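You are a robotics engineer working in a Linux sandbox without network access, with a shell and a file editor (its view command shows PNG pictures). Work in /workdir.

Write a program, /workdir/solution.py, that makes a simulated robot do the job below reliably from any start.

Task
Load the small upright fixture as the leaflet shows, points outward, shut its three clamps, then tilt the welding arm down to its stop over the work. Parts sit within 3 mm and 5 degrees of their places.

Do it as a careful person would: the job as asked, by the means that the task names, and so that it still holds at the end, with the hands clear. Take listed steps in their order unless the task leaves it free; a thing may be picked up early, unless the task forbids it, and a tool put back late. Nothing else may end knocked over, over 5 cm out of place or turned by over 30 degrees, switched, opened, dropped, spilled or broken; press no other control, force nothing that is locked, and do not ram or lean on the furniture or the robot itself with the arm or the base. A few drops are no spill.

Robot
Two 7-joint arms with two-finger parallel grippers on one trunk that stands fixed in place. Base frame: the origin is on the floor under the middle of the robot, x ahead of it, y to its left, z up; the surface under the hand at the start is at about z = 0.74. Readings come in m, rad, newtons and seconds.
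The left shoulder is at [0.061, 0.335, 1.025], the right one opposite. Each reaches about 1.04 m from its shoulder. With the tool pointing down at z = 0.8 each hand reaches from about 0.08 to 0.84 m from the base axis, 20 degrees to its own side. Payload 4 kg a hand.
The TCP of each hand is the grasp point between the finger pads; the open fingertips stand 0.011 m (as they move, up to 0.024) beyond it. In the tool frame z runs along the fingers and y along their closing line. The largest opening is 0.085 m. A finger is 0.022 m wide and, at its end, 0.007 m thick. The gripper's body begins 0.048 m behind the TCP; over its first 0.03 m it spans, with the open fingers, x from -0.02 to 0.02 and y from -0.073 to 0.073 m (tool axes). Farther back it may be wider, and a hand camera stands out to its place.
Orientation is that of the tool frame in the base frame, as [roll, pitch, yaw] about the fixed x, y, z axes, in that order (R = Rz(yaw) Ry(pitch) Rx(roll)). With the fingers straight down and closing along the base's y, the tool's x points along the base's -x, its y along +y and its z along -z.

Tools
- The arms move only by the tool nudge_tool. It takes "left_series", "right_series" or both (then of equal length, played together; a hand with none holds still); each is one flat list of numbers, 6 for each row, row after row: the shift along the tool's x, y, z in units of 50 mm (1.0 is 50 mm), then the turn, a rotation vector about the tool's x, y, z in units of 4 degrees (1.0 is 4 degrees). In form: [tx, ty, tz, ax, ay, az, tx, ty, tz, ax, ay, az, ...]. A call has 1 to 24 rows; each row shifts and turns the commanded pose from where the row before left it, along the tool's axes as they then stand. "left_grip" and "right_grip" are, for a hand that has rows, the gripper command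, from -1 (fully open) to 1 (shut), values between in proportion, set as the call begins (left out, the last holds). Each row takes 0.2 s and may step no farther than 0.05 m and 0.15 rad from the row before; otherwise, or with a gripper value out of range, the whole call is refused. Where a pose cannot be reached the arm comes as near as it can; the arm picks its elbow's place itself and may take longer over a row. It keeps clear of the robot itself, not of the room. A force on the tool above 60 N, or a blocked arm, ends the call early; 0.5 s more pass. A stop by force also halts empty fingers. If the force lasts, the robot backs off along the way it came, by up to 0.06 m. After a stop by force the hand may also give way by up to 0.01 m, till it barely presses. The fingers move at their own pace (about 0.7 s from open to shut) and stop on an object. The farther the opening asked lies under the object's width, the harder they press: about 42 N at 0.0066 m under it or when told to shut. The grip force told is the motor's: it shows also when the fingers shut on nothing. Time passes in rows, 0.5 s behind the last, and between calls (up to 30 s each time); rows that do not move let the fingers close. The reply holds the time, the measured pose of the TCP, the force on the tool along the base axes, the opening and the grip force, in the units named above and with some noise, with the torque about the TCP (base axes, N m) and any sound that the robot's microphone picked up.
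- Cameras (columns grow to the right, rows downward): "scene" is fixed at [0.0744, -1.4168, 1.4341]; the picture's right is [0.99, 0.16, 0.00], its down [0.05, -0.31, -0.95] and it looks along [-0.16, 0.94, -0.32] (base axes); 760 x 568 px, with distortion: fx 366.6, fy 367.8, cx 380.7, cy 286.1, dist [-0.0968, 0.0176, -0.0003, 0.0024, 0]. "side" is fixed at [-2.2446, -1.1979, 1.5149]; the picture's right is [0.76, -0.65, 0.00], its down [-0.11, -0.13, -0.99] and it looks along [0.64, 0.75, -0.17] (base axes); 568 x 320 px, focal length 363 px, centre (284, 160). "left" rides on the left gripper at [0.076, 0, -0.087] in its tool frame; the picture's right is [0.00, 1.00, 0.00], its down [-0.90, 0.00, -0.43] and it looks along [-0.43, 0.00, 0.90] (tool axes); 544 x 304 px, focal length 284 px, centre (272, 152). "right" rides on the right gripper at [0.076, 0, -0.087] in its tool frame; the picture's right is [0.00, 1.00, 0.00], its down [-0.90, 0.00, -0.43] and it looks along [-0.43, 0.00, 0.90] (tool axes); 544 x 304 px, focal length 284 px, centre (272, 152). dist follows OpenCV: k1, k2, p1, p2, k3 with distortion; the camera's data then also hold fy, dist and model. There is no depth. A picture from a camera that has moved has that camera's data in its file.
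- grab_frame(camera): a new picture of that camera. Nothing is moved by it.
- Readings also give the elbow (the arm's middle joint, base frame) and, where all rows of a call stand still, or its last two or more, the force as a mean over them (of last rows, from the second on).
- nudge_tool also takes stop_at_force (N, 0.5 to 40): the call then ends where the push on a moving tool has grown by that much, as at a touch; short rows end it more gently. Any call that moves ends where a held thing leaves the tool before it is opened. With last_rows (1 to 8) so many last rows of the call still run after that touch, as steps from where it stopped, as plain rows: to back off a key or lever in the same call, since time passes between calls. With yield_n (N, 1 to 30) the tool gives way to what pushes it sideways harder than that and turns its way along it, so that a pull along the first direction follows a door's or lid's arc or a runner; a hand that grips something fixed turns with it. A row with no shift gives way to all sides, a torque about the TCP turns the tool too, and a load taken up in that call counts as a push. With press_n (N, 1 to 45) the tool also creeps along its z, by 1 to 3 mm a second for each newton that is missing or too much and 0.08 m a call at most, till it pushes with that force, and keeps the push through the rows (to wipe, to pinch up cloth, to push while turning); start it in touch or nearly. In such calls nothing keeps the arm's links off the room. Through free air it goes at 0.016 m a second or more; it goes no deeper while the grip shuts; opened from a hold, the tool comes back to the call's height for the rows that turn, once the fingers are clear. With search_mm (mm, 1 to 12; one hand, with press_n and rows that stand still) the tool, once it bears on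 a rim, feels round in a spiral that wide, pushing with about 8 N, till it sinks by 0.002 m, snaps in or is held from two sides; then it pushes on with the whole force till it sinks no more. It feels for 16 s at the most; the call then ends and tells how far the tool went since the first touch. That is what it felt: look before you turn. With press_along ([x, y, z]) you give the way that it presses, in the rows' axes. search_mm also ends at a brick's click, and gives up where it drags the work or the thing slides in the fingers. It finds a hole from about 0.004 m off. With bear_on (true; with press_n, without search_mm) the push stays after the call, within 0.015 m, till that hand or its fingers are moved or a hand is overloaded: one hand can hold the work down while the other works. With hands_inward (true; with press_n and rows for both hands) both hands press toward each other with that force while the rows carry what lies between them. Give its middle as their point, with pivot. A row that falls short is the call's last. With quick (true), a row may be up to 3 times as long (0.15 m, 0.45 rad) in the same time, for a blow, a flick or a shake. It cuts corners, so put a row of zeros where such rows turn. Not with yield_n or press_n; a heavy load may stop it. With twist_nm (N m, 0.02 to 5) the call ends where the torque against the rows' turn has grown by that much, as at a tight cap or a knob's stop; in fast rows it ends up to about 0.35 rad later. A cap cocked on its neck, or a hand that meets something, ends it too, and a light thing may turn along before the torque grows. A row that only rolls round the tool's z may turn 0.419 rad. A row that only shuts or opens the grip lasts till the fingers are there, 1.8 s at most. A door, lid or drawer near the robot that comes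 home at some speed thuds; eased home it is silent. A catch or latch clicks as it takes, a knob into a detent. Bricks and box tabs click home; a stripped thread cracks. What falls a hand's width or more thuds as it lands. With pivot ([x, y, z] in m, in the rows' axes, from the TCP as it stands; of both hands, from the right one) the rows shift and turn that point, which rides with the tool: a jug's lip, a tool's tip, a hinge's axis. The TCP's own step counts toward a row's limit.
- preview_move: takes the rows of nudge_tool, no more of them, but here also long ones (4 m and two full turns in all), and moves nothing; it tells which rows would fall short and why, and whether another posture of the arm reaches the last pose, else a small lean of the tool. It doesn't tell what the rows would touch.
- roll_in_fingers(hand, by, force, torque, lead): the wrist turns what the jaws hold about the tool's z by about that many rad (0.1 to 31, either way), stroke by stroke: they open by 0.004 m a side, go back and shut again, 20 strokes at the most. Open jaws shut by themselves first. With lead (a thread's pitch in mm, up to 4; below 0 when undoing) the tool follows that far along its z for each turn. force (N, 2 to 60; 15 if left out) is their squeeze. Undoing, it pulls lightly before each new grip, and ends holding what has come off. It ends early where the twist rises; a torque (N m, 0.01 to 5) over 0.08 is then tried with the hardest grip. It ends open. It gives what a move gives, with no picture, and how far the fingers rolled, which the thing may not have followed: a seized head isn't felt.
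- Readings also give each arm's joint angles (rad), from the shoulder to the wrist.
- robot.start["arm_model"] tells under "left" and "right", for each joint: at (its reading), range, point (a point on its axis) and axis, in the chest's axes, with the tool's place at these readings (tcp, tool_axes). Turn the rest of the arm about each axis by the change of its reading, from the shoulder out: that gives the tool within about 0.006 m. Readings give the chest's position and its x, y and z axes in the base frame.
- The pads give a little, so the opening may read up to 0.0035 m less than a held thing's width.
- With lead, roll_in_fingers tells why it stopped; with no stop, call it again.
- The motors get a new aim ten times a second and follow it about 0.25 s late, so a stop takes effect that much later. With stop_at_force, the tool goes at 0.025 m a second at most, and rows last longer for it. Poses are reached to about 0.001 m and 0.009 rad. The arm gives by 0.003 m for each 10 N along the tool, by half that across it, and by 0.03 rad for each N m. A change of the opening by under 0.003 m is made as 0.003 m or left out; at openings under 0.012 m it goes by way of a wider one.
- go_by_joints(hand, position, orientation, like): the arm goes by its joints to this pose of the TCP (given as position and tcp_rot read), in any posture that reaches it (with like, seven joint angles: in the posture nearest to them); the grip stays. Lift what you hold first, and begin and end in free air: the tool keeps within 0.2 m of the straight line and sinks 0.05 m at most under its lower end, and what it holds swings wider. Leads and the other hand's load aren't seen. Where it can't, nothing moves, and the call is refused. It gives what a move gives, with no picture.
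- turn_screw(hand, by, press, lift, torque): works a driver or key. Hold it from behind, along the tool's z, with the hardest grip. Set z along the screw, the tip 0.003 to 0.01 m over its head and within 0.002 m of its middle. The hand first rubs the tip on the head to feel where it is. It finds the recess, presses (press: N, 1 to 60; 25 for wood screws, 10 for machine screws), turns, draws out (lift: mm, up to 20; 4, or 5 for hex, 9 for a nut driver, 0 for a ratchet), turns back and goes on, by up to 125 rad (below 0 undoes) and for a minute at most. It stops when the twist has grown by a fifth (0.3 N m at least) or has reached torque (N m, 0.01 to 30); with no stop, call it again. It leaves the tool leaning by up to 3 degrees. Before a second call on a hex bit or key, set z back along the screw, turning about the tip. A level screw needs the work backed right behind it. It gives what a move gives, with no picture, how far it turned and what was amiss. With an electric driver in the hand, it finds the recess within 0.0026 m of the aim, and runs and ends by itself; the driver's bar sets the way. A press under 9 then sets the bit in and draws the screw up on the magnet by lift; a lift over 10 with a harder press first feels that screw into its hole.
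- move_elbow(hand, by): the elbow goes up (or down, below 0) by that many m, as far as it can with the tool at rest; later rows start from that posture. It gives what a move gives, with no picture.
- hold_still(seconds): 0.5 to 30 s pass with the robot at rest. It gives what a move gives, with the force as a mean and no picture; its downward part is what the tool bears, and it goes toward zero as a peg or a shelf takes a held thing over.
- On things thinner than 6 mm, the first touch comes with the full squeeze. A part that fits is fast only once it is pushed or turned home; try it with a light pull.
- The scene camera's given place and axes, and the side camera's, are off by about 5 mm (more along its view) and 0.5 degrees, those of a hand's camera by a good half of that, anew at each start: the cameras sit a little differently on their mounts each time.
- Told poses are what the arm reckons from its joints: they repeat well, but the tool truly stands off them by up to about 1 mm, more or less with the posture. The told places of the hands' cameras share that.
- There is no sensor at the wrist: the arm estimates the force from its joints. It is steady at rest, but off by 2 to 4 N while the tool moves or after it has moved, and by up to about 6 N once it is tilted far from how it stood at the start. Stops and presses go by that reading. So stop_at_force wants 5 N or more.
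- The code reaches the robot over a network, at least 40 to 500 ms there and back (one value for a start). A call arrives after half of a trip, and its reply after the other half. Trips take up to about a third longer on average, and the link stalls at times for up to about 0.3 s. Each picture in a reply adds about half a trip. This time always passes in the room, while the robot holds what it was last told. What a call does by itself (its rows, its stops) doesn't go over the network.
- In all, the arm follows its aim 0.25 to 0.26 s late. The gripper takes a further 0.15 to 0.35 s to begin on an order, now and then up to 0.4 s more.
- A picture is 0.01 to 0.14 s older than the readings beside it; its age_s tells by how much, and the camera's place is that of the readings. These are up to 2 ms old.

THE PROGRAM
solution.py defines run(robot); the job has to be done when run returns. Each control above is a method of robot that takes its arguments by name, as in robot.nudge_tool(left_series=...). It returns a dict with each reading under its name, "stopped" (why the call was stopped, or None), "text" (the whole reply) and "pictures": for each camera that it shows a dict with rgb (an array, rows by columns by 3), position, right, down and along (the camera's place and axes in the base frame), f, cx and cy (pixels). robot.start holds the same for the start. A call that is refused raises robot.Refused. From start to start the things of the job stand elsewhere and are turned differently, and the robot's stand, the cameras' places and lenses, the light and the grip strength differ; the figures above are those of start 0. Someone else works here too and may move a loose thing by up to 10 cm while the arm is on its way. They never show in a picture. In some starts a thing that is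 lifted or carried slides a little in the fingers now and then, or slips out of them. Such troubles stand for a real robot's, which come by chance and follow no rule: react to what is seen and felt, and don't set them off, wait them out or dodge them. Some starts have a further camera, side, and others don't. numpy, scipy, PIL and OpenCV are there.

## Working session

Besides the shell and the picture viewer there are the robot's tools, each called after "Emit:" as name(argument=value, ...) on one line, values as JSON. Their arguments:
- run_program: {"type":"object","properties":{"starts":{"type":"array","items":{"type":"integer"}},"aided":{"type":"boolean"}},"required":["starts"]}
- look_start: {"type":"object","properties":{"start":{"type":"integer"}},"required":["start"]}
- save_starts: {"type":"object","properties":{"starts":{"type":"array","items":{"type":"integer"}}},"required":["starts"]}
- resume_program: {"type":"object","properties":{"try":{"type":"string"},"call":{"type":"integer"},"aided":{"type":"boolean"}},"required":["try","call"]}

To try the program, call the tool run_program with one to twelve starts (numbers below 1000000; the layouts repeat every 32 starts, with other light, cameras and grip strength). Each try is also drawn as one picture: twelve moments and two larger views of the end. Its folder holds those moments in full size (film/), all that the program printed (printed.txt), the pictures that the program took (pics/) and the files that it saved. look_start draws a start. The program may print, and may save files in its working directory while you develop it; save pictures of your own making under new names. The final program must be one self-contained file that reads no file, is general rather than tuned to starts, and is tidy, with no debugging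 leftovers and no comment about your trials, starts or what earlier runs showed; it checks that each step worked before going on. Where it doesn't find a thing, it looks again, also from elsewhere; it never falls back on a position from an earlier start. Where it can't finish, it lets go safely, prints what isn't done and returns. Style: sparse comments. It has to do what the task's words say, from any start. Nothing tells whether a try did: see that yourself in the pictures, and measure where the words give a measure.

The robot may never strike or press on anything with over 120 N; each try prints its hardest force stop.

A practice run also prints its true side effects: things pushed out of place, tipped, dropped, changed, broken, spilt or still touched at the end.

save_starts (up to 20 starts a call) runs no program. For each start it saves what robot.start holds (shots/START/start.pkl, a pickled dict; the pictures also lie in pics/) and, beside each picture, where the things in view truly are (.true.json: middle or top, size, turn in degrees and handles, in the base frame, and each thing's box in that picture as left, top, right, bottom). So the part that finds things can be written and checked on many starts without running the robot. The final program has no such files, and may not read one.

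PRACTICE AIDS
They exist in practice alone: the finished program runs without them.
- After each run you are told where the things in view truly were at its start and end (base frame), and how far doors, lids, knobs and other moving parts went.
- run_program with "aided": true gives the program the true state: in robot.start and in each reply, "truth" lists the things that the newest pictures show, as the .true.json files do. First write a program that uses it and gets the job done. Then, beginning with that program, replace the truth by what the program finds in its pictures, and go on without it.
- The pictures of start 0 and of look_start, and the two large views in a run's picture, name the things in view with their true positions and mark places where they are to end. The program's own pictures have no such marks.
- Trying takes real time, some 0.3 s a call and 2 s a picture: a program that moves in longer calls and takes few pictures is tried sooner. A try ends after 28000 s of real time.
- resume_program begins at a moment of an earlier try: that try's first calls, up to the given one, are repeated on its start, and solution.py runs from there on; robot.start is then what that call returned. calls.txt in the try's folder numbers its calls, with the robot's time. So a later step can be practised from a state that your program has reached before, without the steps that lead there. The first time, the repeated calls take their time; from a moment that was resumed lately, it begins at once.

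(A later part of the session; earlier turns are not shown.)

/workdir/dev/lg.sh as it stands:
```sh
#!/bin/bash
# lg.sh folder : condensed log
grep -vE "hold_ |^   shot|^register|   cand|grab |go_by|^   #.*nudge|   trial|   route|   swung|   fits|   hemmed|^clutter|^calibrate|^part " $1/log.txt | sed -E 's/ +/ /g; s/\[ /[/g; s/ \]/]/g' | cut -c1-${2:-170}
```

```bash
cd /workdir; bash dev/lg.sh runs/017_start43 | head -150
```

```text
 searched 27
 searched 486
 searched 243
 searched 1989
 searched 45
 searched 1009
 searched 1035
 searched 48
 chain 139 [('right', array([188., -252., 0.]), 6.6), ('left', array([0., -75., 30.]), 14.4)]
PICK right foot right None 0 [112.1 -95.3 33.2] [0. 22. -7.7] [188. -252. 0.] [-0. -0. 0.]
locate foot [0.06 -0.51 0.06 0.03 -0.1 -0.26] 0.74 79 [18, 18, 16, 19, 9, 18, 17, 18, 17, 1, 16] 0.14 [106.4 -94.4 0.1] [0. -0.1 82.1] ERR [0.4 -0.5 0.1 0.1 0.]
 searched 117
locate foot [0.09 0.29 -0.07 0. 0.01 0.13] 0.93 55 [24, 24, 19, 18, 15, 15, 4, 5, 1, 0, 22] 0 [106.1 -94.3 0.] [0. -0.1 82.2] ERR [0.2 -0.3 0. 0.2 0.]
hold [-0.63 0.13 0.95] [-0.44 -0.04 0.03] ERR [0.5 -0.3 -0.7 0. 0.]
PUT right foot right None 0 [112.1 -95.3 33.2] [0. 22. -7.7] [188. -252. 0.] [-0. -0. 0.]
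hold [0.52 -0.06 0.1] [-0.07 0.02 0.07] ERR [1.9 -0.8 0. 0.3 0.]
lowered to -0.32
 searched 641
 searched 460
 searched 127
 chain 35 [('right', array([-52., -236., 0.]), 5.3), ('left', array([0., -75., 30.]), 6.7)]
PICK right foot right None 0 [115.6 -230.6 32.4] [0. 11. -71.1] [-52. -236. 0.] [-0. -0. 60.]
 searched 279
locate foot [0.74 -1.68 0.01 -0.02 0. 0.47] 0.83 68 [20, 19, 19, 22, 18, 17, 22, 19, 20, 21, -10] 0.14 [115.8 -228.9 0.] [-0. -0. 19.4] ERR [1.8 -1.9 0. 0.4 0.]
 searched 486
locate foot [0.01 0.32 0.03 -0.05 -0.04 0.97] 0.66 69 [10, 10, 10, 10, 6, 11, -7, -7, -10, -7, -14] 0 [115.7 -228.6 0.1] [-0.1 -0. 20.3] ERR [1.7 -1.6 0.1 1.3 0.]
 searched 18
 searched 909
locate foot [-0.2 1.29 -0.4 1.06 -0.08 -0.28] 0.91 134 [54, 54, 54, 52, 48, 56, 53, 53, 55, 38, 56] 0.13 [115. -227.5 -0.3] [1. -0.1 20.] ERR [1.1 -0.7 -0.3 1. 0.]
 searched 243
 searched 752
 chain 31 [('left', array([-100., -92., 0.]), 8.4), ('left', array([0., -75., 30.]), 6.1)]
PICK right foot left None 0 [114.1 -225. 32.1] [-0.1 10. 110.] [-100. -92. 0.] [-0. -0. 0.]
 searched 208
 searched 472
locate foot [-0.48 0.18 -0.03 0.03 0. -0.83] 0.99 71 [35, 35, 35, 35, 35, 35, 35, 35, 35, 35, 35] 0.14 [114.5 -227.5 -0.4] [1. -0.1 19.2] ERR [0.6 -0.7 -0.4 0.2 0.]
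 searched 791
locate foot [-0.86 0.41 -0.04 -0. 0.04 0.27] 0.76 63 [14, 16, 11, 6, -5, -3, 13, -8, -6, 8, -8] 0 [113.6 -227.4 -0.4] [1. -0.1 19.5] ERR [-0.4 -0.6 -0.4 0.5 0.]
hold [-0.78 -0.07 0.43] [0. -0.02 -0.01] ERR [-0.7 0.4 -1.4 -0.5 0.]
PUT right foot left None 0 [114.1 -225. 32.1] [-0.1 10. 110.] [-100. -92. 0.] [-0. -0. 0.]
hold [0.15 0.03 0.11] [0.34 0.01 -0.01] ERR [0.2 0.1 -1.9 -0.3 1.]
lowered to -1.2
 searched 243
 chain 10 [('left', array([0., -75., 30.]), 5.4)]
PICK right foot left right foot 0 [-110.5 -92.4 31.5] [-0. 45. 180.] [0. -75.2 29.8] [-0. -0. 0.]
locate foot [-0.56 -0.34 -0.02 0. 0. -0.17] 1.0 70 [35, 35, 35, 35, 35, 35, 35, 34, 34, 34, 35] 0.14 [-99.8 -92.7 -0.] [0. 0. -0.2] ERR [0.2 0.3 -0. -0.2 0.]
locate foot [0.02 -0.04 -0.09 0.02 -0. 0.08] 1.0 58 [29, 29, 27, 27, 28, 10, 10, 11, 7, 25, 7] 0 [-99.8 -92.7 -0.1] [0. 0. -0.1] ERR [0.2 0.3 -0.1 -0.1 0.]
hold [-0.76 -0.02 1.1] [0.01 -0.29 0.01] ERR [-0.4 0.5 -1.7 -0.1 0.]
PUT right foot left right foot 0 [-110.5 -92.4 31.5] [-0. 45. 180.] [0. -75.2 29.8] [-0. -0. 0.]
hold [-0.14 -0. 0.03] [0. -0.67 -0.01] ERR [0.5 0.4 -2. -0.1 0.]
 searched 189
 chain 10 [('left', array([0., -75., 30.]), 6.0)]
PUT right foot left right foot 0 [-76.9 -84.6 79.8] [-0.1 44.6 179.9] [0. -75.2 29.8] [-0. -0. 0.]
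hold [-0.17 0. 0.12] [0. -0.11 -0.02] ERR [-0. -0.3 -1.7 -0.2 1.]
hold [0.75 0.01 -1.08] [-0.01 -0.03 0.03] ERR [-0.4 -0.1 -0.5 -0.1 1.]
lowered to -0.36
locate foot [-0.32 0.02 0.71 -0.13 -0.36 -0.06] 0.91 75 [30, -15, -9, 6, -3, -8, -14, 26, -1, 30, 30] 0 [-0.4 -75.4 30.5] [-0.1 -0.4 -0.1] ERR [-0.5 -0.4 0.5 -0.1 0.]
slot right foot [-0.52 -0.22 0.71] 0.38309877488601324
 searched 902
 searched 750
 chain 138 [('left', array([0., 75., 30.]), 19.7)]
PICK left foot left left foot 0 [176.9 -252.1 31.5] [-0. 45. 180.] [0. 75.2 29.8] [-0. -0. 0.]
 searched 905
locate foot [-1.52 0.33 0. 0. 0. -0.49] 0.99 72 [35, 35, 35, 35, 35, 35, 35, 35, 35, 35, 35] 0.14 [186.7 -251.7 0.] [0. 0. -0.5] ERR [-0.3 -0.7 0. -0.5 0.]
 searched 540
locate foot [-0.15 -0.02 -0.02 0.01 -0.02 -0.69] 0.97 58 [27, 27, 27, 27, 25, 6, 10, 10, 9, 8, 7] 0 [186.5 -251.8 -0.] [0. -0. -1.2] ERR [-0.5 -0.8 -0. -1.2 0.]
hold [-0.6 -0.02 0.51] [-0.01 0.03 0.09] ERR [-0. -0.3 -0.9 -1. 0.]
PUT left foot left left foot 0 [176.9 -252.1 31.5] [-0. 45. 180.] [0. 75.2 29.8] [-0. -0. 0.]
hold [0.05 -0. -0.02] [-0.01 -0.03 0.05] ERR [-0.5 0.7 -2. 0. 20.]
hold [-0.11 0. -0.05] [-0.01 -0.66 0.03] ERR [0.2 0.3 -2.2 -0.9 0.]
hold [0.5 -0.05 -0.85] [0.01 -0.49 0.03] ERR [0.3 -0.5 -1.4 -0.7 1.]
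 searched 559
SETBACK the foot had to be set down
 searched 477
 astray [('[-1.5 76.1 29.9] [0.5 0.3 -1.8]', 0.61)] [1, 0, 0, 0, 0, 0, -2, -2, -3]
 searched 306
 searched 9
 astray [('[-1.7 75. 30.2] [0.3 1.6 -2.4]', 0.68)] [4, 3, 2, 0, 0, 0, -2, -2, -8]
 searched 351
 searched 1521
locate foot [-0.34 0.36 1.04 -0.32 1.24 0.78] 0.9 79 [25, 6, 4, 2, 8, -5, 23, 24, -5, 31, 23] 0 [-2. 75.4 31.3] [-0. 2.8 -1.7] ERR [0.5 -0.6 -0.7 0.3 5.]
 searched 572
 searched 559
 searched 106
 chain 225 [('left', array([-84., 292., 0.]), 13.6), ('left', array([0., 75., 30.]), 17.2)]
PICK left foot left None 0 [-13.4 75.7 61.2] [0. 53.2 178.4] [-84. 292. 0.] [-0. -0. 60.]
locate foot [-1.26 -0.08 -0.03 -0. 0.02 -0.41] 0.7 44 [9, -1, -4, 3, -3, -5, -5, -6, -5, -4, -8] 0 [-3.3 75.4 31.3] [-0. 2.9 -2.1] ERR [-0.7 -0.6 -0.7 -0.1 5.]
 searched 996
locate foot [0.71 0.25 0.08 -0.01 -0.03 0.09] 0.7 50 [10, -16, -9, -12, -14, -10, -16, -16, -14, -14, -18] 0 [-2.6 75.6 31.3] [-0.1 2.8 -2.] ERR [-0. -0.4 -0.7 0. 5.]
hold [-4.61 0. 3.82] [-0. -4.14 0.] ERR [1.5 -0.4 -6.5 -0.4 5.]
PUT left foot left None 0 [-13.4 75.7 61.2] [0. 53.2 178.4] [-84. 292. 0.] [-0. -0. 60.]
hold [0.29 -0. -0.24] [-0. -0.17 0.] ERR [0.5 1.2 -5.5 -1.1 6.]
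lowered to -3.37
 searched 469
 searched 559
 chain 28 [('right', array([0., 75., 30.]), 10.0)]
PICK left foot right left foot 0 [-89.8 281.4 31.5] [-0. 45. -120.] [0. 75.2 29.8] [-0. -0. 0.]
 searched 228
locate foot [-1.54 -0.4 0.06 -0.01 -0.04 0.46] 1.0 71 [35, 35, 35, 35, 35, 35, 35, 35, 35, 0, -1] 0.14 [-84.5 289.7 0.1] [-0. -0. 60.5] ERR [0.5 -0.3 0.1 -0.5 0.]
 searched 927
locate foot [0.35 -0.17 0.1 0.01 -0.06 0.39] 0.93 54 [23, 23, 22, 20, 3, 1, -6, 3, 1, -3, -2] 0 [-84.2 289.9 0.2] [-0. -0.1 60.9] ERR [0.8 -0.1 0.2 -0.1 0.]
hold [0.1 -0.08 0.77] [0.05 -0.74 -0.02] ERR [2.5 -0.1 -0.4 -0.1 0.]
PUT left foot right left foot 0 [-89.8 281.4 31.5] [-0. 45. -120.] [0. 75.2 29.8] [-0. -0. 0.]
hold [0.02 -0.1 -0.01] [0.02 0.73 0.08] ERR [1.3 0.6 -1. 0.2 21.]
hold [-0.14 0.03 0.1] [-0.01 -0.71 -0.04] ERR [1.4 0. -0.9 0.2 0.]
hold [0.44 -0.05 -0.91] [0.01 -0.49 0.05] ERR [1.9 0.3 -0. 0.2 1.]
lowered to 0.7
locate foot [-1.56 0.27 1.6 -0.22 -0.43 -0.6] 0.76 89 [21, -25, -16, 19, 10, -4, -4, 23, -18, 20, 19] 0 [-0.4 75.3 31.4] [-0.2 -0.4 -0.6] ERR [-0.4 0.4 1.4 -0.6 0.]
slot left foot [-0.43 0.16 1.6] 0.7742050573332152
 searched 534
 searched 565
 searched 552
 searched 596
 searched 55
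 chain 68 [('left', array([140., 196., 0.]), 5.7), ('right', array([-0., -76., 35.]), 7.9)]
PICK right upright left None 0 [28.2 229.2 28.3] [-0.1 27.9 10.1] [140. 196. 0.] [-0. -0. -60.]
 searched 901
locate upright [0.14 -0.77 0.07 -0.27 -0.08 -0.11] 0.89 80 [31, 31, 25, 31, 21, 26, 25, 26, 25, 20, 20] 0.15 [-85.8 207.9 12.] [-48.4 89.8 -38.] ERR [-0.4 -0.4 0.2 0.4 90
locate upright [0.03 -4.42 4.85 1.61 0.01 -0.02] 0.34 25 [-9, -4, -5, -6, -6, -6, -6, -6, -6, -6, -6] 0 [-80.2 204.5 12.] [-50.2 89.7 -41.4] ERR [-52.4 -31.5 0.2 -1.2 90.
SETBACK the upright is not where it was
 searched 416
 searched 697
 searched 552
 searched 39
 chain 45 [('left', array([140., 196., 0.]), 5.8), ('left', array([-0., -76., 35.]), 7.2)]
PICK right upright left None 0 [80.7 254.4 28.2] [0. -15. -169.7] [140. 196. 0.] [-0. -0. -90.]
locate upright [-0.08 0.79 3.5 0.3 0.06 0.13] 0.56 84 [-4, 5, 1, 1, -2, -5, -12, -5, 0, 2, -14] 0.14 [-25.3 236. 12.6] [117.1 89.9 127.1] ERR [2.2 1.9 0.5 -0. 90.]
 searched 459
locate upright [-0.21 -0.7 -0.21 -0.01 0.12 -0.01] 0.74 72 [17, 17, 16, 17, 16, 16, 16, 14, 16, 17, 12] 0 [-25.4 235.3 12.8] [150.7 89.8 160.7] ERR [2.1 1.2 0.5 -0. 90.]
hold [-1.49 -0.19 -0.13] [-0.07 0.27 0.04] ERR [1.1 0.4 0.8 -0.2 90.]
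PUT right upright left None 0 [80.7 254.4 28.2] [0. -15. -169.7] [140. 196. 0.] [-0. -0. -90.]
hold [-0.02 -0.07 0.06] [0.02 0.07 0.01] ERR [1.7 1.1 -0.4 0.2 1.]
lowered to 0.17
 searched 697
 searched 686
 chain 21 [('left', array([-0., -76., 35.]), 7.1)]
PICK right upright left right upright 0 [140.1 190.4 161.6] [-0. -0. 90.] [-0.3 -75.9 34.8] [-0. -0. 180.]
 searched 321
locate upright [2.52 -0.17 -0.04 0.04 0.04 -0.63] 0.86 53 [19, 19, 16, 13, 15, 16, 0, -2, -1, -2, 12] 0 [139.9 193.9 -0.] [0. 0. -90.6] ERR [0.8 -0.2 -0.1 -0.6 0.]
 searched 387
locate upright [-0.12 0.08 -0.07 0.08 -0.06 -0.76] 0.89 63 [25, 25, 19, 9, 3, 7, 2, 5, -4, 2, -5] 0 [140. 194. -0.1] [0.1 -0. -91.4] ERR [0.8 0.1 -0.2 -1.4 0.]
hold [-0.71 0.04 -0.02] [0.16 -0.19 0.] ERR [1.3 0.7 -0.6 -0.4 0.]
PUT right upright left right upright 0 [140.1 190.4 161.6] [-0. -0. 90.] [-0.3 -75.9 34.8] [-0. -0. 180.]
hold [-0.07 -0.03 0.21] [0.11 0.02 0.02] ERR [-0.2 -0.3 -0.2 -1.1 0.]
hold [0.02 -0.07 -0.07] [0.22 0.03 0.02] ERR [-0.1 -1.6 0.5 -1. 0.]
lowered to 2.2
locate upright [-0.09 -0.56 -0.03 0.14 0.07 1.91] 0.82 32 [10, 8, 10, 6, 5, 5, 8, 10, 8, 5, 10] 0 [-0.2 -75.7 34.8] [0.1 0.1 -178.1] ERR [0.7 -0.5 -1.3 0.9 0.]
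slot right upright [-0.35 -0.27 -0.03] 1.9212888715411174
 searched 168
 searched 83
```

```bash
cd /workdir; cat dev/src/80_job.py
```

```text
# ---------------------------------------------------------------- the job

class Job(Handler):
    def __init__(self, robot):
        super().__init__(robot)
        self.slots, self.intent, self.lost = fixture_slots(), None, None
        self.checked = self.clamped = False

    def next_transfer(self, slot):
        """The part to be moved for a slot's sake, and its transfer."""
        held = [arm.load for arm in self.arms if arm.load]
        loose = sorted((p for p in self.parts if p.kind is slot.kind and not p.slot),
                       key=lambda p: self.remoteness(p, slot))
        intent, self.intent = self.intent, None
        if held and intent and (plan := self.refitted(intent)) and self.passable(plan):
            return held[0], plan
        if held:
            wishes = [(held[0], slot)] * (held[0].kind is slot.kind) + [(held[0], None)]
        else:
            wishes = [(part, None) for part in self.hemmed_in(slot) if slot.kind is UPRIGHT]
            wishes += [(part, slot) for part in loose]
            wishes += [(other, None) for part in loose for other in self.parts
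                       if other is not part and not other.slot and gaps(other.boxes()[None], part.boxes(), 60)[0] < 50]
        for part, goal in wishes:
            if plan := self.plan(part, goal):
                return part, plan
        self.drop_off()
        for part in loose:
            self.examine(part)
        raise NoWay(f'no way to move the {slot.kind.name} on')

    def fill(self, slot):
        """One step toward having a slot's part in it."""
        part, plan = self.next_transfer(slot)
        log('PUT' if plan.arm.load else 'PICK', slot.name, plan.arm.name, plan.place.name or None, 0, pp(plan.pick @ inv(DOWN)), pp(plan.release))  # DEV
        pose = plan.path[-1] if plan.arm.load else plan.pick
        try:
            if plan.arm.load:
                self.put(plan)
            else:
                self.pick(part, plan)
                self.intent = plan.arm.load and plan
        except Setback as setback:
            self.failures += [(plan.arm, pose)] * (4 if isinstance(setback, NoWay) else 1)
            raise

    @staticmethod
    def remoteness(part, slot):
        return norm(part.middle - slot.pose[:3, 3]) - 10 * part.middle[2]

    def overview(self):
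        """Views of all the parts in the fixture from two sides."""
        self.tag = 'check'  # DEV
        points = np.concatenate([carry(slot.pose, [(-15, 0, 0), 2 * slot.kind.middle - (15, 0, 0)])
                                 for slot in self.slots])
        return [self.look_with_either(points, 330, heading=heading, elevation=42) for heading in (20, -20)]

    def check_loaded(self):
        views, self.checked = self.overview(), True
        for slot in self.slots[:1:-1]:
            self.check_slot(slot, views)

    def check_clamped(self):
        for slot in self.slots[2:]:
            slot.part.pose, slot.play = slot.pose, 4
        views = self.overview()
        with suppress(Lost):
            self.clamped = all(self.sits(slot, views) for slot in self.slots[2:])
        if not self.clamped:
            raise Setback('a tube does not lie against its stop')

    def choose(self, paths, width, lever):
        """The roomiest and easiest of some (cost, path) for the hand at a lever, and the arm for it."""
        obstacles, best = self.obstacles([lever]), (np.inf, None, None)
        for cost, path in paths:
            gap = gaps(dense(path, 10, 5)[:, None] @ hand_boxes(width), obstacles, 15).min()
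            for arm in self.arms_in_use if gap > 3 else ():
                total = cost + 6 / gap + 0.5 * arm.parked + self.misgiving(arm, path[0])
                if total < best[0]:
                    best = min(best, (total + self.least_strain(arm, path), arm, path), key=lambda option: option[0])
        if best[1] is None:
            raise NoWay(f'the {lever.name} is out of reach')
        self.failures.append((best[1], best[2][0]))
        return best[1:]

    def shut(self, lever):
        """Pushes a clamp's grip round with the closed fingertips until it has snapped over and bears on its stop."""
        def tool(tips, lean, yaw):
            return shift(*tips) @ turn(y=-lean) @ turn(z=yaw) @ DOWN @ shift(z=-tip(0))

        angles, paths = np.arange(-10, 112, 10), []
        for lean in (0, 12, 24):
            if lever is self.clamps[2]:
                arc = [carry(lever.pose(a), (42, -15, 0)) for a in angles[1:]]
                paths += [(lean / 20, [tool(p, lean, yaw) for p in [arc[0] + (18, 0, 0), *arc, arc[-1] - (2, 0, 4)]])
                          for yaw in (90, -90)]
            else:
                arc = [carry(lever.pose(a), (46, -20, 0)) - (0, 0, 10) for a in angles]
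                way = -np.sign(lever.hinge[1, 3])
                paths += [(abs(lean - 12) / 40 + abs(share - 0.7) + flip / 300,
                           [tool(p, lean, flip + way * share * (a + 10)) for p, a in zip(arc, angles)])
                          for share in (0.7, 0.45) for flip in (0, 180)]
        arm, path = self.choose([(cost, [backed(path[0], 45), *path]) for cost, path in paths], 0, lever)
        self.travel(arm, path)
        self.tag = 'before ' + lever.name  # DEV
        self.snap(arm)
        arm.grip(0)
        arm.go(path[1:2], step=5, touch=10)
        if not arm.move(path[2:-3], step=4, touch=25):
            arm.move(path[-3:], step=2, touch=10)
        reached = min(range(len(path)), key=lambda k: apart(path[k], arm.tool)[0])
        lever.angle = min(lever.travel, 10 * reached)
        back = path[max(1, min(reached - 1, len(path) - 5))]
        arm.go([back, backed(back, 45)], step=8, touch=20)
        lever.angle = self.lever_angle(arm, lever)
        lever.home = lever.angle > lever.travel - 10

    def tilt(self, lever):
        """Leads the welding arm by its handle down to its stop."""
        def tool(angle, lean, share, yaw):
            return shift(*lever.grip(angle)) @ turn(y=-lean - share * angle) @ turn(z=yaw) @ DOWN @ shift(z=-8)

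        angles = [lever.angle, *np.arange(lever.angle + 4, 48, 4), max(48, lever.angle), 58]
        paths = [(abs(share - 0.5) + abs(lean - 10) / 60 + yaw / 300, [tool(a, lean, share, yaw) for a in angles])
                 for lean in (-10, 0, 10, 22, 35) for share in (0.7, 0.5, 0.3) for yaw in (0, 180)]
        arm, path = self.choose([(cost, [backed(path[0], 55), *path]) for cost, path in paths], 50, lever)
        self.travel(arm, path)
        arm.grip(50)
        self.tag = 'before ' + lever.name  # DEV
        self.snap(arm)
        arm.go(path[1:2], step=5, touch=10)
        arm.grip(0)
        gripped = 19 < arm.width < 30
        borne = gripped and (arm.move(path[2:-1], step=5, touch=20) or arm.move(path[-1:], step=2, touch=11))
        borne = borne and arm.width > 21
        x, y, _ = carry(inv(lever.hinge), carry(arm.tool, (0, 0, 8)))
        lever.angle = felt = math.degrees(math.atan2(y, x))
        arm.grip(50)
        arm.go([backed(arm.tool, 55)], step=8, touch=20)
        lever.angle = self.lever_angle(arm, lever)
        log('felt', felt)  # DEV
        lever.home = bool(borne) and felt > lever.travel - 2 and lever.angle > lever.travel - 4

    def to_do(self):
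        """The steps that remain, in the leaflet's order."""
        steps = [(f'find the {self.lost.kind.name}', self.search)] if self.lost else []
        steps += [(f'load the {slot.name}', partial(self.fill, slot)) for slot in self.slots if not slot.part]
        steps += [('check the loaded parts', self.check_loaded)] * (not self.checked)
        steps += [(f'shut the {lever.name}', partial(self.shut, lever)) for lever in self.clamps if not lever.home]
        steps += [('check the clamped parts', self.check_clamped)] * (not self.clamped)
        return steps + [('tilt the welding arm', partial(self.tilt, self.welder))] * (not self.welder.home)

    def forget(self, part):
        """Lets go of a part that has been moved or has fallen; till it is found the hands keep above it."""
        for arm in self.arms:
            if not arm.parked and arm.width < part.kind.width + 8:
                arm.grip(part.kind.width + 14)
        self.draw_back()
        self.parts.remove(part)
        if part.slot:
            part.slot.part = None
        self.lost, self.floor = part, FLOOR + np.ptp(part.kind.points[:, 2])

    def search(self):
        seats = [slot for slot in self.slots if slot.kind is self.lost.kind and not slot.part]
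        self.find_again(self.lost, [self.lost.pose, *(slot.pose for slot in seats)])
        self.lost, self.floor, found = None, FLOOR, self.parts[-1]
        for slot in seats:
            if found.kind is not FOOT and slot.holds(found.pose):
                slot.take(found)

    def work(self):
        views = self.find_fixture()
        self.find_parts(views)
        self.map_bench(views)
        tries = Counter()
        while self.to_do():
            name, step = self.to_do()[0]
            tries[name] += 1
            if tries[name] > (40 if name.startswith(('load', 'find')) else 4):
                return
            try:
                step()
            except Lost as lost:
                print(f'{name}: {lost}')
                log('SETBACK', lost)  # DEV
                self.forget(lost.part)
            except Setback as setback:
                print(f'{name}: {setback}')
                log('SETBACK', setback)  # DEV
                tries[name] += 3 * name.startswith(('load', 'find'))
                self.draw_back()

    def leave(self):
        """Sets down what is still held and takes both hands out of the way."""
        for arm in sorted(self.arms_in_use, key=lambda arm: arm.parked):
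            for _ in range(3):
                with suppress(Setback):
                    if arm.load and (plan := self.plan(arm.load, None)):
                        self.put(plan)
            with suppress(Setback):
                self.drop_off()
            with suppress(Setback):
                self.draw_back()
                self.park(arm)


def run(robot):
    job = Job(robot)
    try:
        job.work()
    except (Missing, Setback) as trouble:
        print(trouble)
        log('GIVING UP', trouble)  # DEV
    except Exception:  # DEV
        save_shots(robot)  # DEV
        raise  # DEV
    job.leave()
    left = [name for name, _ in job.to_do()]
    print(f"Not done: {', '.join(left)}." if left else 'The fixture is loaded and clamped, the welding arm is down.')
    save_shots(robot)  # DEV
```

```bash
cd /workdir; cat dev/src/70_handle.py
```

```text
# ---------------------------------------------------------------- moving parts

@dataclass(eq=False)
class Place:
    """Where a part is to stand. It comes in by one of the ways, each a list of offsets, and is let go at one of
    the releases; both come with a cost. A place without a name is a spot on the bench."""
    name: str
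    kind: Kind
    pose: np.ndarray
    ways: list
    releases: list
    slack: float = 30.  # how far above its release a part may bear on something
    play: float = 3.  # how far from its pose along x it may stand before it is clamped
    spread: float = 14.  # how far the fingers open
    lean: float = 95.  # how far the hand may lean from the vertical
    part: Part = None

    def fault(self, pose):
        """The distance and the angle by which a part is off this place."""
        offset = carry(pose, self.kind.middle) - carry(self.pose, self.kind.middle)
        return offset, min(apart(pose @ s, self.pose)[1] for s in self.kind.symmetries)

    def take(self, part):
        self.part, part.slot = part, self

    def holds(self, pose):
        offset, angle = self.fault(pose)
        return (np.abs(offset) < (self.play, 4, 3)).all() and angle < 6


def fixture_slots():
    feet, uprights = [], []
    for name, side in (('right', -1), ('left', 1)):
        nest = shift(0, side * NEST_Y, NEST_Z)
        slanted = [about(nest[:3, 3], turn(y=angle)) for angle in (20, 12)]
        ways = [(0, [shift(-65, side * 9, 18), shift(-2, side * 2.5, 8)]),
                (0.8, [shift(-60, side * 3, 22), shift(0, side, 9)]),
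                (0.6, [shift(-75, side * 6, 20) @ slanted[0], shift(-25, side * 3, 9), shift(-2, side * 2, 8)]),
                (1.4, [shift(-85, side * 3, 12) @ slanted[1], shift(-55, side, 6), shift(0, side, 6)])]
        feet.append(Place(name + ' foot', FOOT, nest, ways, [(0, nest)], slack=1.9, spread=8))
        pose = shift(z=5) @ nest @ turn(z=90 - 90 * side)
        ways = [(0, [shift(x, side * 1.5, z) for x, z in ((-70, 1), (-58, 30), (-1.5, 30))])]
        releases = [(0, shift(-0.3, side * 0.7) @ pose)]
        uprights.append(Place(name + ' upright', UPRIGHT, pose, ways, releases, slack=6, play=5, lean=32))
    # The hand only fits between the uprights leaning toward the robot, so the tube is set down on its near edge.
    releases = [(lean / 40 + abs(x + 7) / 10, shift(x, 0, 79) @ about((-8, 0, -8), turn(y=-lean)))
                for lean in (0, 6, 10, 14, 18, 22) for x in (-3, -5, -7, -9)]
    ways = [(0, [shift(z=155), shift(z=132)])]
    shelf = Place('cross tube', CROSS, shift(-1.6, 0, 79), ways, releases, slack=3, play=11, spread=6, lean=45)
    return [*feet, *uprights, shelf]


class Transfer(namedtuple('Transfer', 'arm grasp pick place release way route', defaults=[()])):
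    """A part's move: the grasp in its frame, the tool's pose at the pick, and where and by which way it is let go."""

    @property
    def path(self):
        return [offset @ self.release @ self.grasp for offset in (*self.way, np.eye(4))]

    @property
    def approach(self):
        return [backed(self.pick, CLEAR), self.pick, shift(z=LIFT) @ self.pick]


LIFT = 15
Station = namedtuple('Station', 'place release way')


class Planner(Watch):
    """Chooses arms, grasps and spots on the bench that take a part to its slot, and the routes between them."""

    def __init__(self, robot):
        super().__init__(robot)
        self.failures = []

    def cramp(self, part, tools, steps, width, least):
        """The cost of the hand's nearness to other things over the steps(tools); infinite under the least clearance."""
        hand, obstacles, gap = hand_boxes(round(width)), self.obstacles([part])[:-1], np.full(len(tools), 12.)
        for poses in steps(tools):
            live = np.flatnonzero(gap > least)
            for batch in np.array_split(live, 1 + len(live) // 1000) if len(live) else ():
                boxes = poses[batch, None] @ hand
                fingers, body = lowest(boxes[:, :10]), lowest(boxes[:, 10:])
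                gap[batch] = np.min([gap[batch], gaps(boxes, obstacles, 12), 12 * (fingers > 1), body - 8], 0)
        return np.where(gap > least, 3 / np.maximum(gap, least), np.inf)

    def stretch(self, tools, lean):
        """A first guess at the cost of some tool poses, for each arm."""
        span = np.stack([arm.chain.span(inv(arm.base) @ tools) for arm in self.arms_in_use], -1)
        cost = np.maximum(0, 320 - span) / 60 + np.maximum(0, span - 660) / 80
        for k, arm in enumerate(self.arms_in_use):
            cost[..., k] += 0.2 * arm.parked + self.misgiving(arm, tools)
        able = (span > 258) & (span < 725) & (-tools[..., 2, 2, None] > np.cos(np.radians(lean)))
        return np.where(able, cost, np.inf)

    def misgiving(self, arm, tools):
        """The extra cost of poses near which something has failed before."""
        return sum(1.5 * (norm((tools - pose) * (60, 60, 60, 1), axis=(-2, -1)) < 20)
                   for other, pose in self.failures if other is arm)

    def picks(self, part, poses, grasps):
        """The costs, by pose, grasp and arm, of taking hold of a part."""
        def steps(tools):
            return tools, backed(tools, CLEAR / 2), backed(tools, CLEAR), shift(z=LIFT) @ tools

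        tools = poses[:, None] @ grasps
        costs = self.stretch(tools, 68 if part.kind is FOOT else 53)
        able = np.isfinite(costs).any(2)
        costs[able] += self.cramp(part, tools[able], steps, part.kind.width + 14, 1.2)[:, None]
        return costs

    def stance(self, part, grasps):
        """The pose in which a part is best taken hold of, and the costs of that.
        Fingers that close askew swivel a foot, and roll a lying tube onto an edge."""
        kind, poses = part.kind, [part.pose]
        axis = part.pose[:3, np.ptp(kind.points, axis=0).argmax()]
        if kind is FOOT:
            poses += [part.pose @ turn(z=angle) for angle in (-6, 6, -12, 12, -18, 18, -25, 25)]
        elif abs(axis[2]) < 0.3:
            poses += [shift(z=kind.width / 11) @ about(part.middle, turn(*angle * axis)) @ part.pose
                      for angle in (-12, 12)]
        costs = self.picks(part, np.array(poses), grasps)
        costs[1:] += 1.6 + np.arange(len(poses) - 1)[:, None, None] // 2 / 3
        best = costs.min((1, 2)).argmin()
        return poses[best], costs[best]

    def puts(self, part, place, grasps):
        """A place's stations and the costs, by station, grasp and arm, of putting a part there and drawing back."""
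        more, releases = map(np.array, zip(*place.releases))
        tools = releases[:, None] @ grasps
        reach = self.stretch(tools, place.lean) + more[:, None, None]
        able, stations, costs = np.isfinite(reach).any(2), [], []
        for cost, way in place.ways:
            offsets = dense([offset @ place.pose for offset in way] + [place.pose], 15, 5)[::-1] @ inv(place.pose)
            stations += [Station(place, release, way) for release in releases]
            costs.append(reach + cost)
            costs[-1][able] += self.cramp(part, tools[able], lambda t: (offset @ t for offset in offsets),
                                          part.kind.width + place.spread, 0.5)[:, None]
        return stations, np.concatenate(costs)

    def spots(self, part, goal):
        """The place made of free spots on the bench, on the way to a goal, at which a part can be set down."""
        kind, free = part.kind, self.free.astype(np.uint8)
        for b in np.concatenate([self.things([part]), self.clutter]):
            corners = np.stack(BENCH_GRID.index(carry(b, CORNERS))[::-1], 1).astype(np.int32)
            cv2.fillConvexPoly(free, cv2.convexHull(corners), 0)
        room, points = cv2.distanceTransform(free, cv2.DIST_L2, 3) * BENCH_GRID.cell, BENCH_GRID.points[::8, ::8]
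        cost = np.maximum(0, 85 - room[::8, ::8]) / 40 + np.maximum(0, 135 - brink(points)) / 120
        order = cost + (roundabout(points, part.middle) + roundabout(points, goal - (100, 0, 0))) / 500
        order[(room[::8, ::8] < 36) | (points[..., 0] > 190)] = np.inf
        rests = [max((rest @ s for rest in kind.rests for s in kind.symmetries),
                     key=lambda r: r[2, :3] @ part.pose[2, :3])]
        releases = []
        for _ in range(16):
            k = np.unravel_index(order.argmin(), order.shape)
            if np.isfinite(order[k]):
                poses = (shift(*points[k]) @ turn(z=yaw) @ rest for yaw in range(0, 360, 30)
                         for rest in rests + [np.eye(4)] * (kind is UPRIGHT))
                topple = np.maximum(0, 110 - brink(points[k])) / 40
                releases += [(cost[k] + topple * (kind is UPRIGHT and pose[2, 2] > 0.9), pose) for pose in poses
                             if room[BENCH_GRID.index(carry(pose, kind.points))].min() > 12]
            order[norm(points - points[k], axis=2) < 60] = np.inf
        if not releases:
            raise NoWay('no free spot on the bench')
        return Place('', kind, np.eye(4), [(0, [shift(z=38)])], releases)

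    def plan(self, part, slot):
        """The first transfer on a part's way to its slot, with regrips if need be. Without a slot it is set aside."""
        kind, holder = part.kind, next((arm for arm in self.arms if arm.load is part), None)
        costs, grasps = kind.every_grasp([(np.inf, inv(holder.hold))] if holder else [])
        if holder:
            pose, first = part.pose, np.full((len(grasps), len(self.arms_in_use)), np.inf)
            first[0, self.arms_in_use.index(holder)] = 0
        else:
            pose, first = self.stance(part, grasps)
            first += costs[:, None]
        some, cheapest = np.argsort(first.min(1))[:1 if holder else 20], partial(self.cheapest, part, pose)
        if not slot:
            aside = self.spots(part, part.middle)
            return cheapest(grasps[some], first[None, some], *self.puts(part, aside, grasps[some]))
        goals, last = self.puts(part, slot, grasps)
        turns, count = np.array(kind.symmetries), len(grasps) // len(kind.symmetries)
        twins = norm((inv(turns)[:, None] @ turns)[:, :, None] - turns, axis=(3, 4)).argmin(2)
        goals = [goal._replace(release=goal.release @ s) for s in inv(turns) for goal in goals]
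        last = np.concatenate([last[:, np.add.outer(twin * count, range(count)).ravel()] for twin in twins])
        if direct := cheapest(grasps, first[None], goals, last, 30 if holder else 10):
            return direct
        some = np.unique(np.r_[some, np.argsort(last.min((0, 2)) + costs)[:30], np.argsort(costs)[:24]])
        spots, middle = self.puts(part, self.spots(part, slot.pose[:3, 3]), grasps[some])
        picks = self.picks(part, np.array([spot.release for spot in spots]), grasps[some]) + costs[some, None]
        return cheapest(grasps[some], np.r_[picks, first[None, some]], spots + goals, np.r_[middle, last[:, some]])

    def hemmed_in(self, slot):
        """The loose parts of other kinds that the hand could hardly get at once a slot is filled."""
        loose = [part for part in self.parts if not part.slot and part.kind is not slot.kind]
        self.parts.append(Part(slot.kind, slot.pose))
        costs = [self.stance(part, part.kind.every_grasp()[1])[1].min() for part in loose]
        log('   hemmed', np.array(costs))  # DEV
        self.parts.pop()
        return [part for part, cost in zip(loose, costs) if cost > 1.8]

    def cheapest(self, part, pose, grasps, picks, stations, puts, bound=999):
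        """The first transfer of the best chain, if that costs less than a bound. Spots come first both in picks and in
        stations; then follows the part's own pose in picks, and the goals in stations. Chains are tried out in the
        order of their guessed costs, and what one trial shows corrects the guesses for similar transfers."""
        start, releases = len(picks) - 1, np.array([station.release for station in stations])
        poses, nodes = np.r_[releases[:start], [pose]], np.r_[np.arange(start), np.full(len(stations) - start, -1)]
        ends = np.array([carry(station.way[0] @ station.release, part.kind.middle) for station in stations])
        ahead, edges = np.where(nodes < 0, 0, np.inf), []
        for sources, count in ((range(start), 12), (range(start), 12), ([start], 2000)):
            known = ahead.copy()
            for k in sources:
                cosine = (releases[:, :3, :3] * poses[k, :3, :3]).sum((1, 2)) / 2 - 0.5
                turning = np.degrees(np.arccos(cosine.clip(-1, 1)))
                way = 3 + roundabout(ends, carry(poses[k], part.kind.middle)) / 350 + turning / 200
                guess = picks[k] + puts + way[:, None, None]
                for arm in range(picks.shape[2]):
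                    total = (guess[..., arm] + known[:, None]).ravel()
                    best = np.argpartition(total, min(count, total.size - 1))[:count]
                    edges += [(k, *divmod(n, len(grasps)), arm, guess[..., arm].flat[n])
                              for n in best if np.isfinite(total[n])]
                    if k < start:
                        ahead[k] = min(ahead[k], total.min())
        if not edges:
            return None
        *indices, cost = np.unique(edges, axis=0).T
        source, station, grasp, arm = np.array(indices, int)
        target, stage, trials, effort = nodes[station], np.zeros(len(cost), int), {}, 0
        traits = [(tools[:, :3, [0, 2, 3]] * (1, 1.6, 1 / 130)).reshape(-1, 9)
                  for tools in (poses[source] @ grasps[grasp], releases[station] @ grasps[grasp])]
        while effort < 700:
            doubted, to_go = cost + (2 - stage) * effort / 120, np.r_[np.full(start + 1, np.inf), 0]
            for _ in range(4):
                np.minimum.at(to_go, source, doubted + to_go[target])
            if to_go[start] > bound:
                break
            chain = []
            while not chain or target[chain[-1]] >= 0:
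                onward = source == (target[chain[-1]] if chain else start)
                chain.append(np.where(onward, doubted + to_go[target], np.inf).argmin())
            e = min(chain[::-1], key=lambda e: stage[e])
            if stage[e] == 2:
                log('   chain', effort, [(trials[e].arm.name, trials[e].release[:3, 3].round(), cost[e].round(1)) for e in chain])  # DEV
                return trials[chain[0]]
            held = source[e] == start and self.arms_in_use[arm[e]].load is part
            if stage[e] == 0:
                trials[e] = Transfer(self.arms_in_use[arm[e]], grasps[grasp[e]], poses[source[e]] @ grasps[grasp[e]],
                                     *stations[station[e]])
                surprise, causes = self.try_postures(trials[e], held)
            else:
                trials[e], surprise = self.try_route(part, trials[e], held)
                causes = (0, 1)
            log('   trial', stage[e], trials[e].arm.name, pp(trials[e].pick @ inv(DOWN)), pp(trials[e].path[-1] @ inv(DOWN)), cost[e].round(1), round(surprise, 1), causes)  # DEV
            likeness = np.exp(-sum(((traits[k] - traits[k][e]) ** 2).sum(1) for k in causes))
            likeness *= (arm == arm[e]) & (stage <= stage[e])
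            cost = np.maximum(1, cost + likeness * min(surprise, 4) / 2)
            cost[e] += surprise - min(surprise, 4) / 2
            effort += 1 + stage[e] * (8 if surprise < np.inf else 24)
            stage[e] += 1
        return None

    def least_strain(self, arm, path, from_here=False):
        if from_here:
            return self.strain(arm, arm.joints[None], dense(path, 45, 10), self.surroundings(arm))[0][0]
        postures = self.postures(arm, path, planning=True)
        return postures[0][0] if postures else np.inf

    def try_postures(self, transfer, held):
        """How much more awkward than usual a transfer is for the arm, and at which of its ends."""
        arm, path = transfer.arm, transfer.path
        apiece = 0 if held else self.least_strain(arm, transfer.approach), self.least_strain(arm, path)
        if max(apiece) == np.inf:
            return np.inf, [np.argmax(apiece)]
        lattice = Lattice(shift(z=30) @ transfer.pick, path[0], np.zeros(3), (0, 0, 1))
        in_one = (self.least_strain(arm, [transfer.pick, *lattice.sketch(turned), *path], held) + k
                  for k, turned in enumerate(lattice.turns))
        return next((total for total in in_one if total < 4 + max(apiece)), 4 + max(apiece)) - 0.7, (0, 1)

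    def accessible(self, part, transfer):
        """Whether the open hand can come in from free air to a transfer's pick."""
        arm, lying = transfer.arm, transfer.pick @ inv(transfer.grasp) @ part.kind.boxes
        obstacles = np.r_[self.surroundings(arm, True, [part]), lying]
        return any(any(self.exits(arm, q, transfer.approach[0], obstacles, hand_boxes(part.kind.width + 14)))
                   for _, q in self.postures(arm, transfer.approach, planning=True)[:2])

    def try_route(self, part, transfer, held):
        """A transfer with its route, and how much worse than usual that is."""
        arm, start = transfer.arm, transfer.pick if held else transfer.approach[-1]
        q = [arm.joints] if held else [q for _, q in self.postures(arm, transfer.approach[::-1], planning=True)]
        if not held and not self.accessible(part, transfer):
            return transfer, np.inf
        route = q and self.route(arm, np.array(q), start, transfer.path, part, inv(transfer.grasp), planning=True)
        if not route:
            return transfer, np.inf
        usual = 0.5 + roundabout(start[:3, 3], transfer.path[0][:3, 3]) / 200 + transfer.path[0][2, 3] / 120
        return transfer._replace(route=route.poses), (route.cost - usual) / 2


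def squared(hold):
    """A part's pose in the hand once the pads have centred it and turned its nearest face to them."""
    axis = hold[:3, np.abs(hold[1, :3]).argmax()]
    spin = np.degrees(np.cross(axis * np.sign(axis[1]), (0, 1, 0)))
    hold = about(PADS, turn(*spin)) @ hold
    return shift(y=-hold[1, 3]) @ hold


class Handler(Planner):
    """Picks and places."""

    def pick(self, part, plan):
        """Takes hold of a part, unless it turns out to lie otherwise than the plan assumes."""
        arm, kind, reach = plan.arm, part.kind, inv(part.pose) @ plan.pick
        self.inspect(arm, part, plan.pick, [*plan.approach, *plan.route, *plan.path])
        distance, angle = apart(plan.pick, part.pose @ reach)
        if distance > 6 or angle > 5:
            return
        arm.grip(kind.width + 14)
        self.travel(arm, plan._replace(pick=part.pose @ reach).approach, [*plan.route, *plan.path])
        self.tag = 'confirm ' + kind.name  # DEV
        if not self.locate(part, [self.snap(arm)], 6, glimpse=True) and not part.examined:
            self.draw_back()
            return self.examine(part)
        lying, tool = part.pose, part.pose @ reach
        arm.go([backed(tool, 12)], step=5, touch=10)
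        arm.go([backed(tool, 4)], step=3, touch=8, trim=True)
        arm.move([tool], step=2, touch=8, trim=True)
        if apart(arm.tool, tool)[0] > 3:
            raise Setback('the fingers met something')
        arm.grip(0)
        if abs(arm.width - kind.width + 1) > 3:
            raise Lost(part, 'was not between the fingers')
        arm.load, arm.hold, arm.down = part, squared(inv(arm.tool) @ tool @ inv(plan.grasp)), -arm.tool[2, :3]
        rest = arm.tool @ arm.hold
        arm.go([shift(z=LIFT) @ arm.tool], step=5, touch=20)
        self.check_hold(arm)
        slide, pivot = apart(inv(arm.hold) @ shift(*PADS), plan.grasp @ shift(*PADS))
        if slide > 7.5 or pivot > 9:
            self.lower(arm, rest)
            self.let_go(arm, lying, 14)
            arm.go([backed(arm.tool, CLEAR)], step=5, touch=12)

    def lower(self, arm, release, slack=0.):
        """Lowers the load until it bears on something; returns how far above its release that is."""
        tool, height = release @ inv(arm.hold), arm.load.middle[2] - carry(release, arm.load.kind.middle)[2]
        arm.go([shift(z=height) @ tool], step=3, touch=10)
        stops = [z for z in (height - 4, height - 9, 12, 6) if 5 < z < height - 3]
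        for z in sorted(stops, reverse=True) + [-3, -8, -14]:
            for _ in range(3):
                before = arm.tool[2, 3]
                trouble = arm.move([shift(z=z) @ tool], step=2 if before - tool[2, 3] < 45 else 4, touch=7, trim=True)
                arm.mind_load()
                height = arm.tool[2, 3] - tool[2, 3]
                if not trouble or height < slack or before - arm.tool[2, 3] < 0.7:
                    break
            if trouble:
                log('lowered to', round(height, 2))  # DEV
                return height
        arm.hold = inv(tool) @ shift(z=10) @ release
        raise Setback('nothing bears the part')

    @staticmethod
    def let_go(arm, release, spread):
        part, arm.load = arm.load, None
        part.examined = False
        part.pose = shift(*(part.middle - carry(release, part.kind.middle))[:2]) @ release
        arm.grip(part.kind.width + spread)

    def drop_off(self):
        """Sets a load down right where it is."""
        for arm in self.arms:
            if part := arm.load:
                arm.move([shift(z=-5 - lowest(part.boxes())) @ arm.tool], step=3, touch=7)
                self.let_go(arm, part.pose, 14)
                raise Lost(part, 'had to be set down')

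    def refitted(self, plan):
        """The plan for the hold as it now is, if the hand still fits."""
        arm, place = plan.arm, plan.place
        route = [arm.tool, *(pose @ inv(arm.hold @ plan.grasp) for pose in plan.route[1:])]
        plan = plan._replace(grasp=inv(arm.hold), route=route)
        same_way = replace(place, ways=[(0, plan.way)], releases=[(0, plan.release)])
        return plan if np.isfinite(self.puts(arm.load, same_way, plan.grasp[None])[1]).any() else None

    def passable(self, plan):
        """Whether the arm, as it now stands with its load, can go a plan's route and path."""
        arm = plan.arm
        gap = gaps(dense(plan.route, 10, 3)[:, None] @ arm.boxes(), self.surroundings(arm), 9)
        clear = gap.min() > min(3, gap[0] - 1, gap[-1] - 1)
        return clear and self.least_strain(arm, [*plan.route, *plan.path], from_here=True) < np.inf

    def put(self, plan):
        """Brings the load to its place and lets go, unless it has slid so far that the plan no longer holds."""
        arm, place, part = plan.arm, plan.place, plan.arm.load
        self.drive(arm, plan.route)
        for k in range(len(plan.way)):
            if k:
                arm.go([plan.path[k]], step=5, touch=10)
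            if 0 < k < len(plan.way) - 1 and arm.dangling:
                continue
            self.check_hold(arm)
            if (plan := self.refitted(plan)) is None:
                return
            if apart(arm.tool, plan.path[k])[0] > 2:
                arm.go([plan.path[k]], step=4, touch=10)
        for x, y in [(0, 0), (0, 0), (0, 1.3), (0, -1.3), (1.3, 0), (-1.3, 0)]:
            if self.lower(arm, shift(x, y) @ plan.release, place.slack * bool(place.name)) < place.slack:
                break
            arm.go([shift(z=12) @ arm.tool], step=4)
            self.check_hold(arm)
        else:
            arm.go([plan.way[-1] @ plan.release @ inv(arm.hold)], step=5, touch=15)
            raise Setback(f'the {part.kind.name} does not go home')
        self.let_go(arm, plan.release, place.spread)
        if place.name:
            place.take(part)
        arm.go([offset @ arm.tool for offset in plan.way[::-1]], step=5, touch=12)
        if place.name:
            self.settle(arm, place)

    def settle(self, arm, slot):
        """Checks how a part stands in its slot after it was let go."""
        self.tag = 'settle ' + slot.kind.name  # DEV
        slot.part.pose = shift(*(slot.part.middle - carry(slot.pose, slot.kind.middle))[:2]) @ slot.pose
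        self.check_slot(slot, [self.snap(arm)], glimpse=True)

    def sits(self, slot, views, glimpse=False):
        """Whether a slot's part sits right. If the views leave a doubt, a closer look from two sides decides."""
        part, expected = slot.part, slot.part.pose
        with suppress(Lost):
            self.locate(part, views, 4, tilt=1, shade=0.7, glimpse=glimpse)
            log('slot', slot.name, *slot.fault(part.pose))  # DEV
            if slot.holds(part.pose):
                return True
        part.pose = expected
        self.examine(part)
        log('slot again', slot.name, *slot.fault(part.pose))  # DEV
        return slot.holds(part.pose)

    def check_slot(self, slot, views, glimpse=False):
        if not self.sits(slot, views, glimpse):
            slot.part.slot = slot.part = None
            raise Setback(f'the {slot.name} does not sit right')
```

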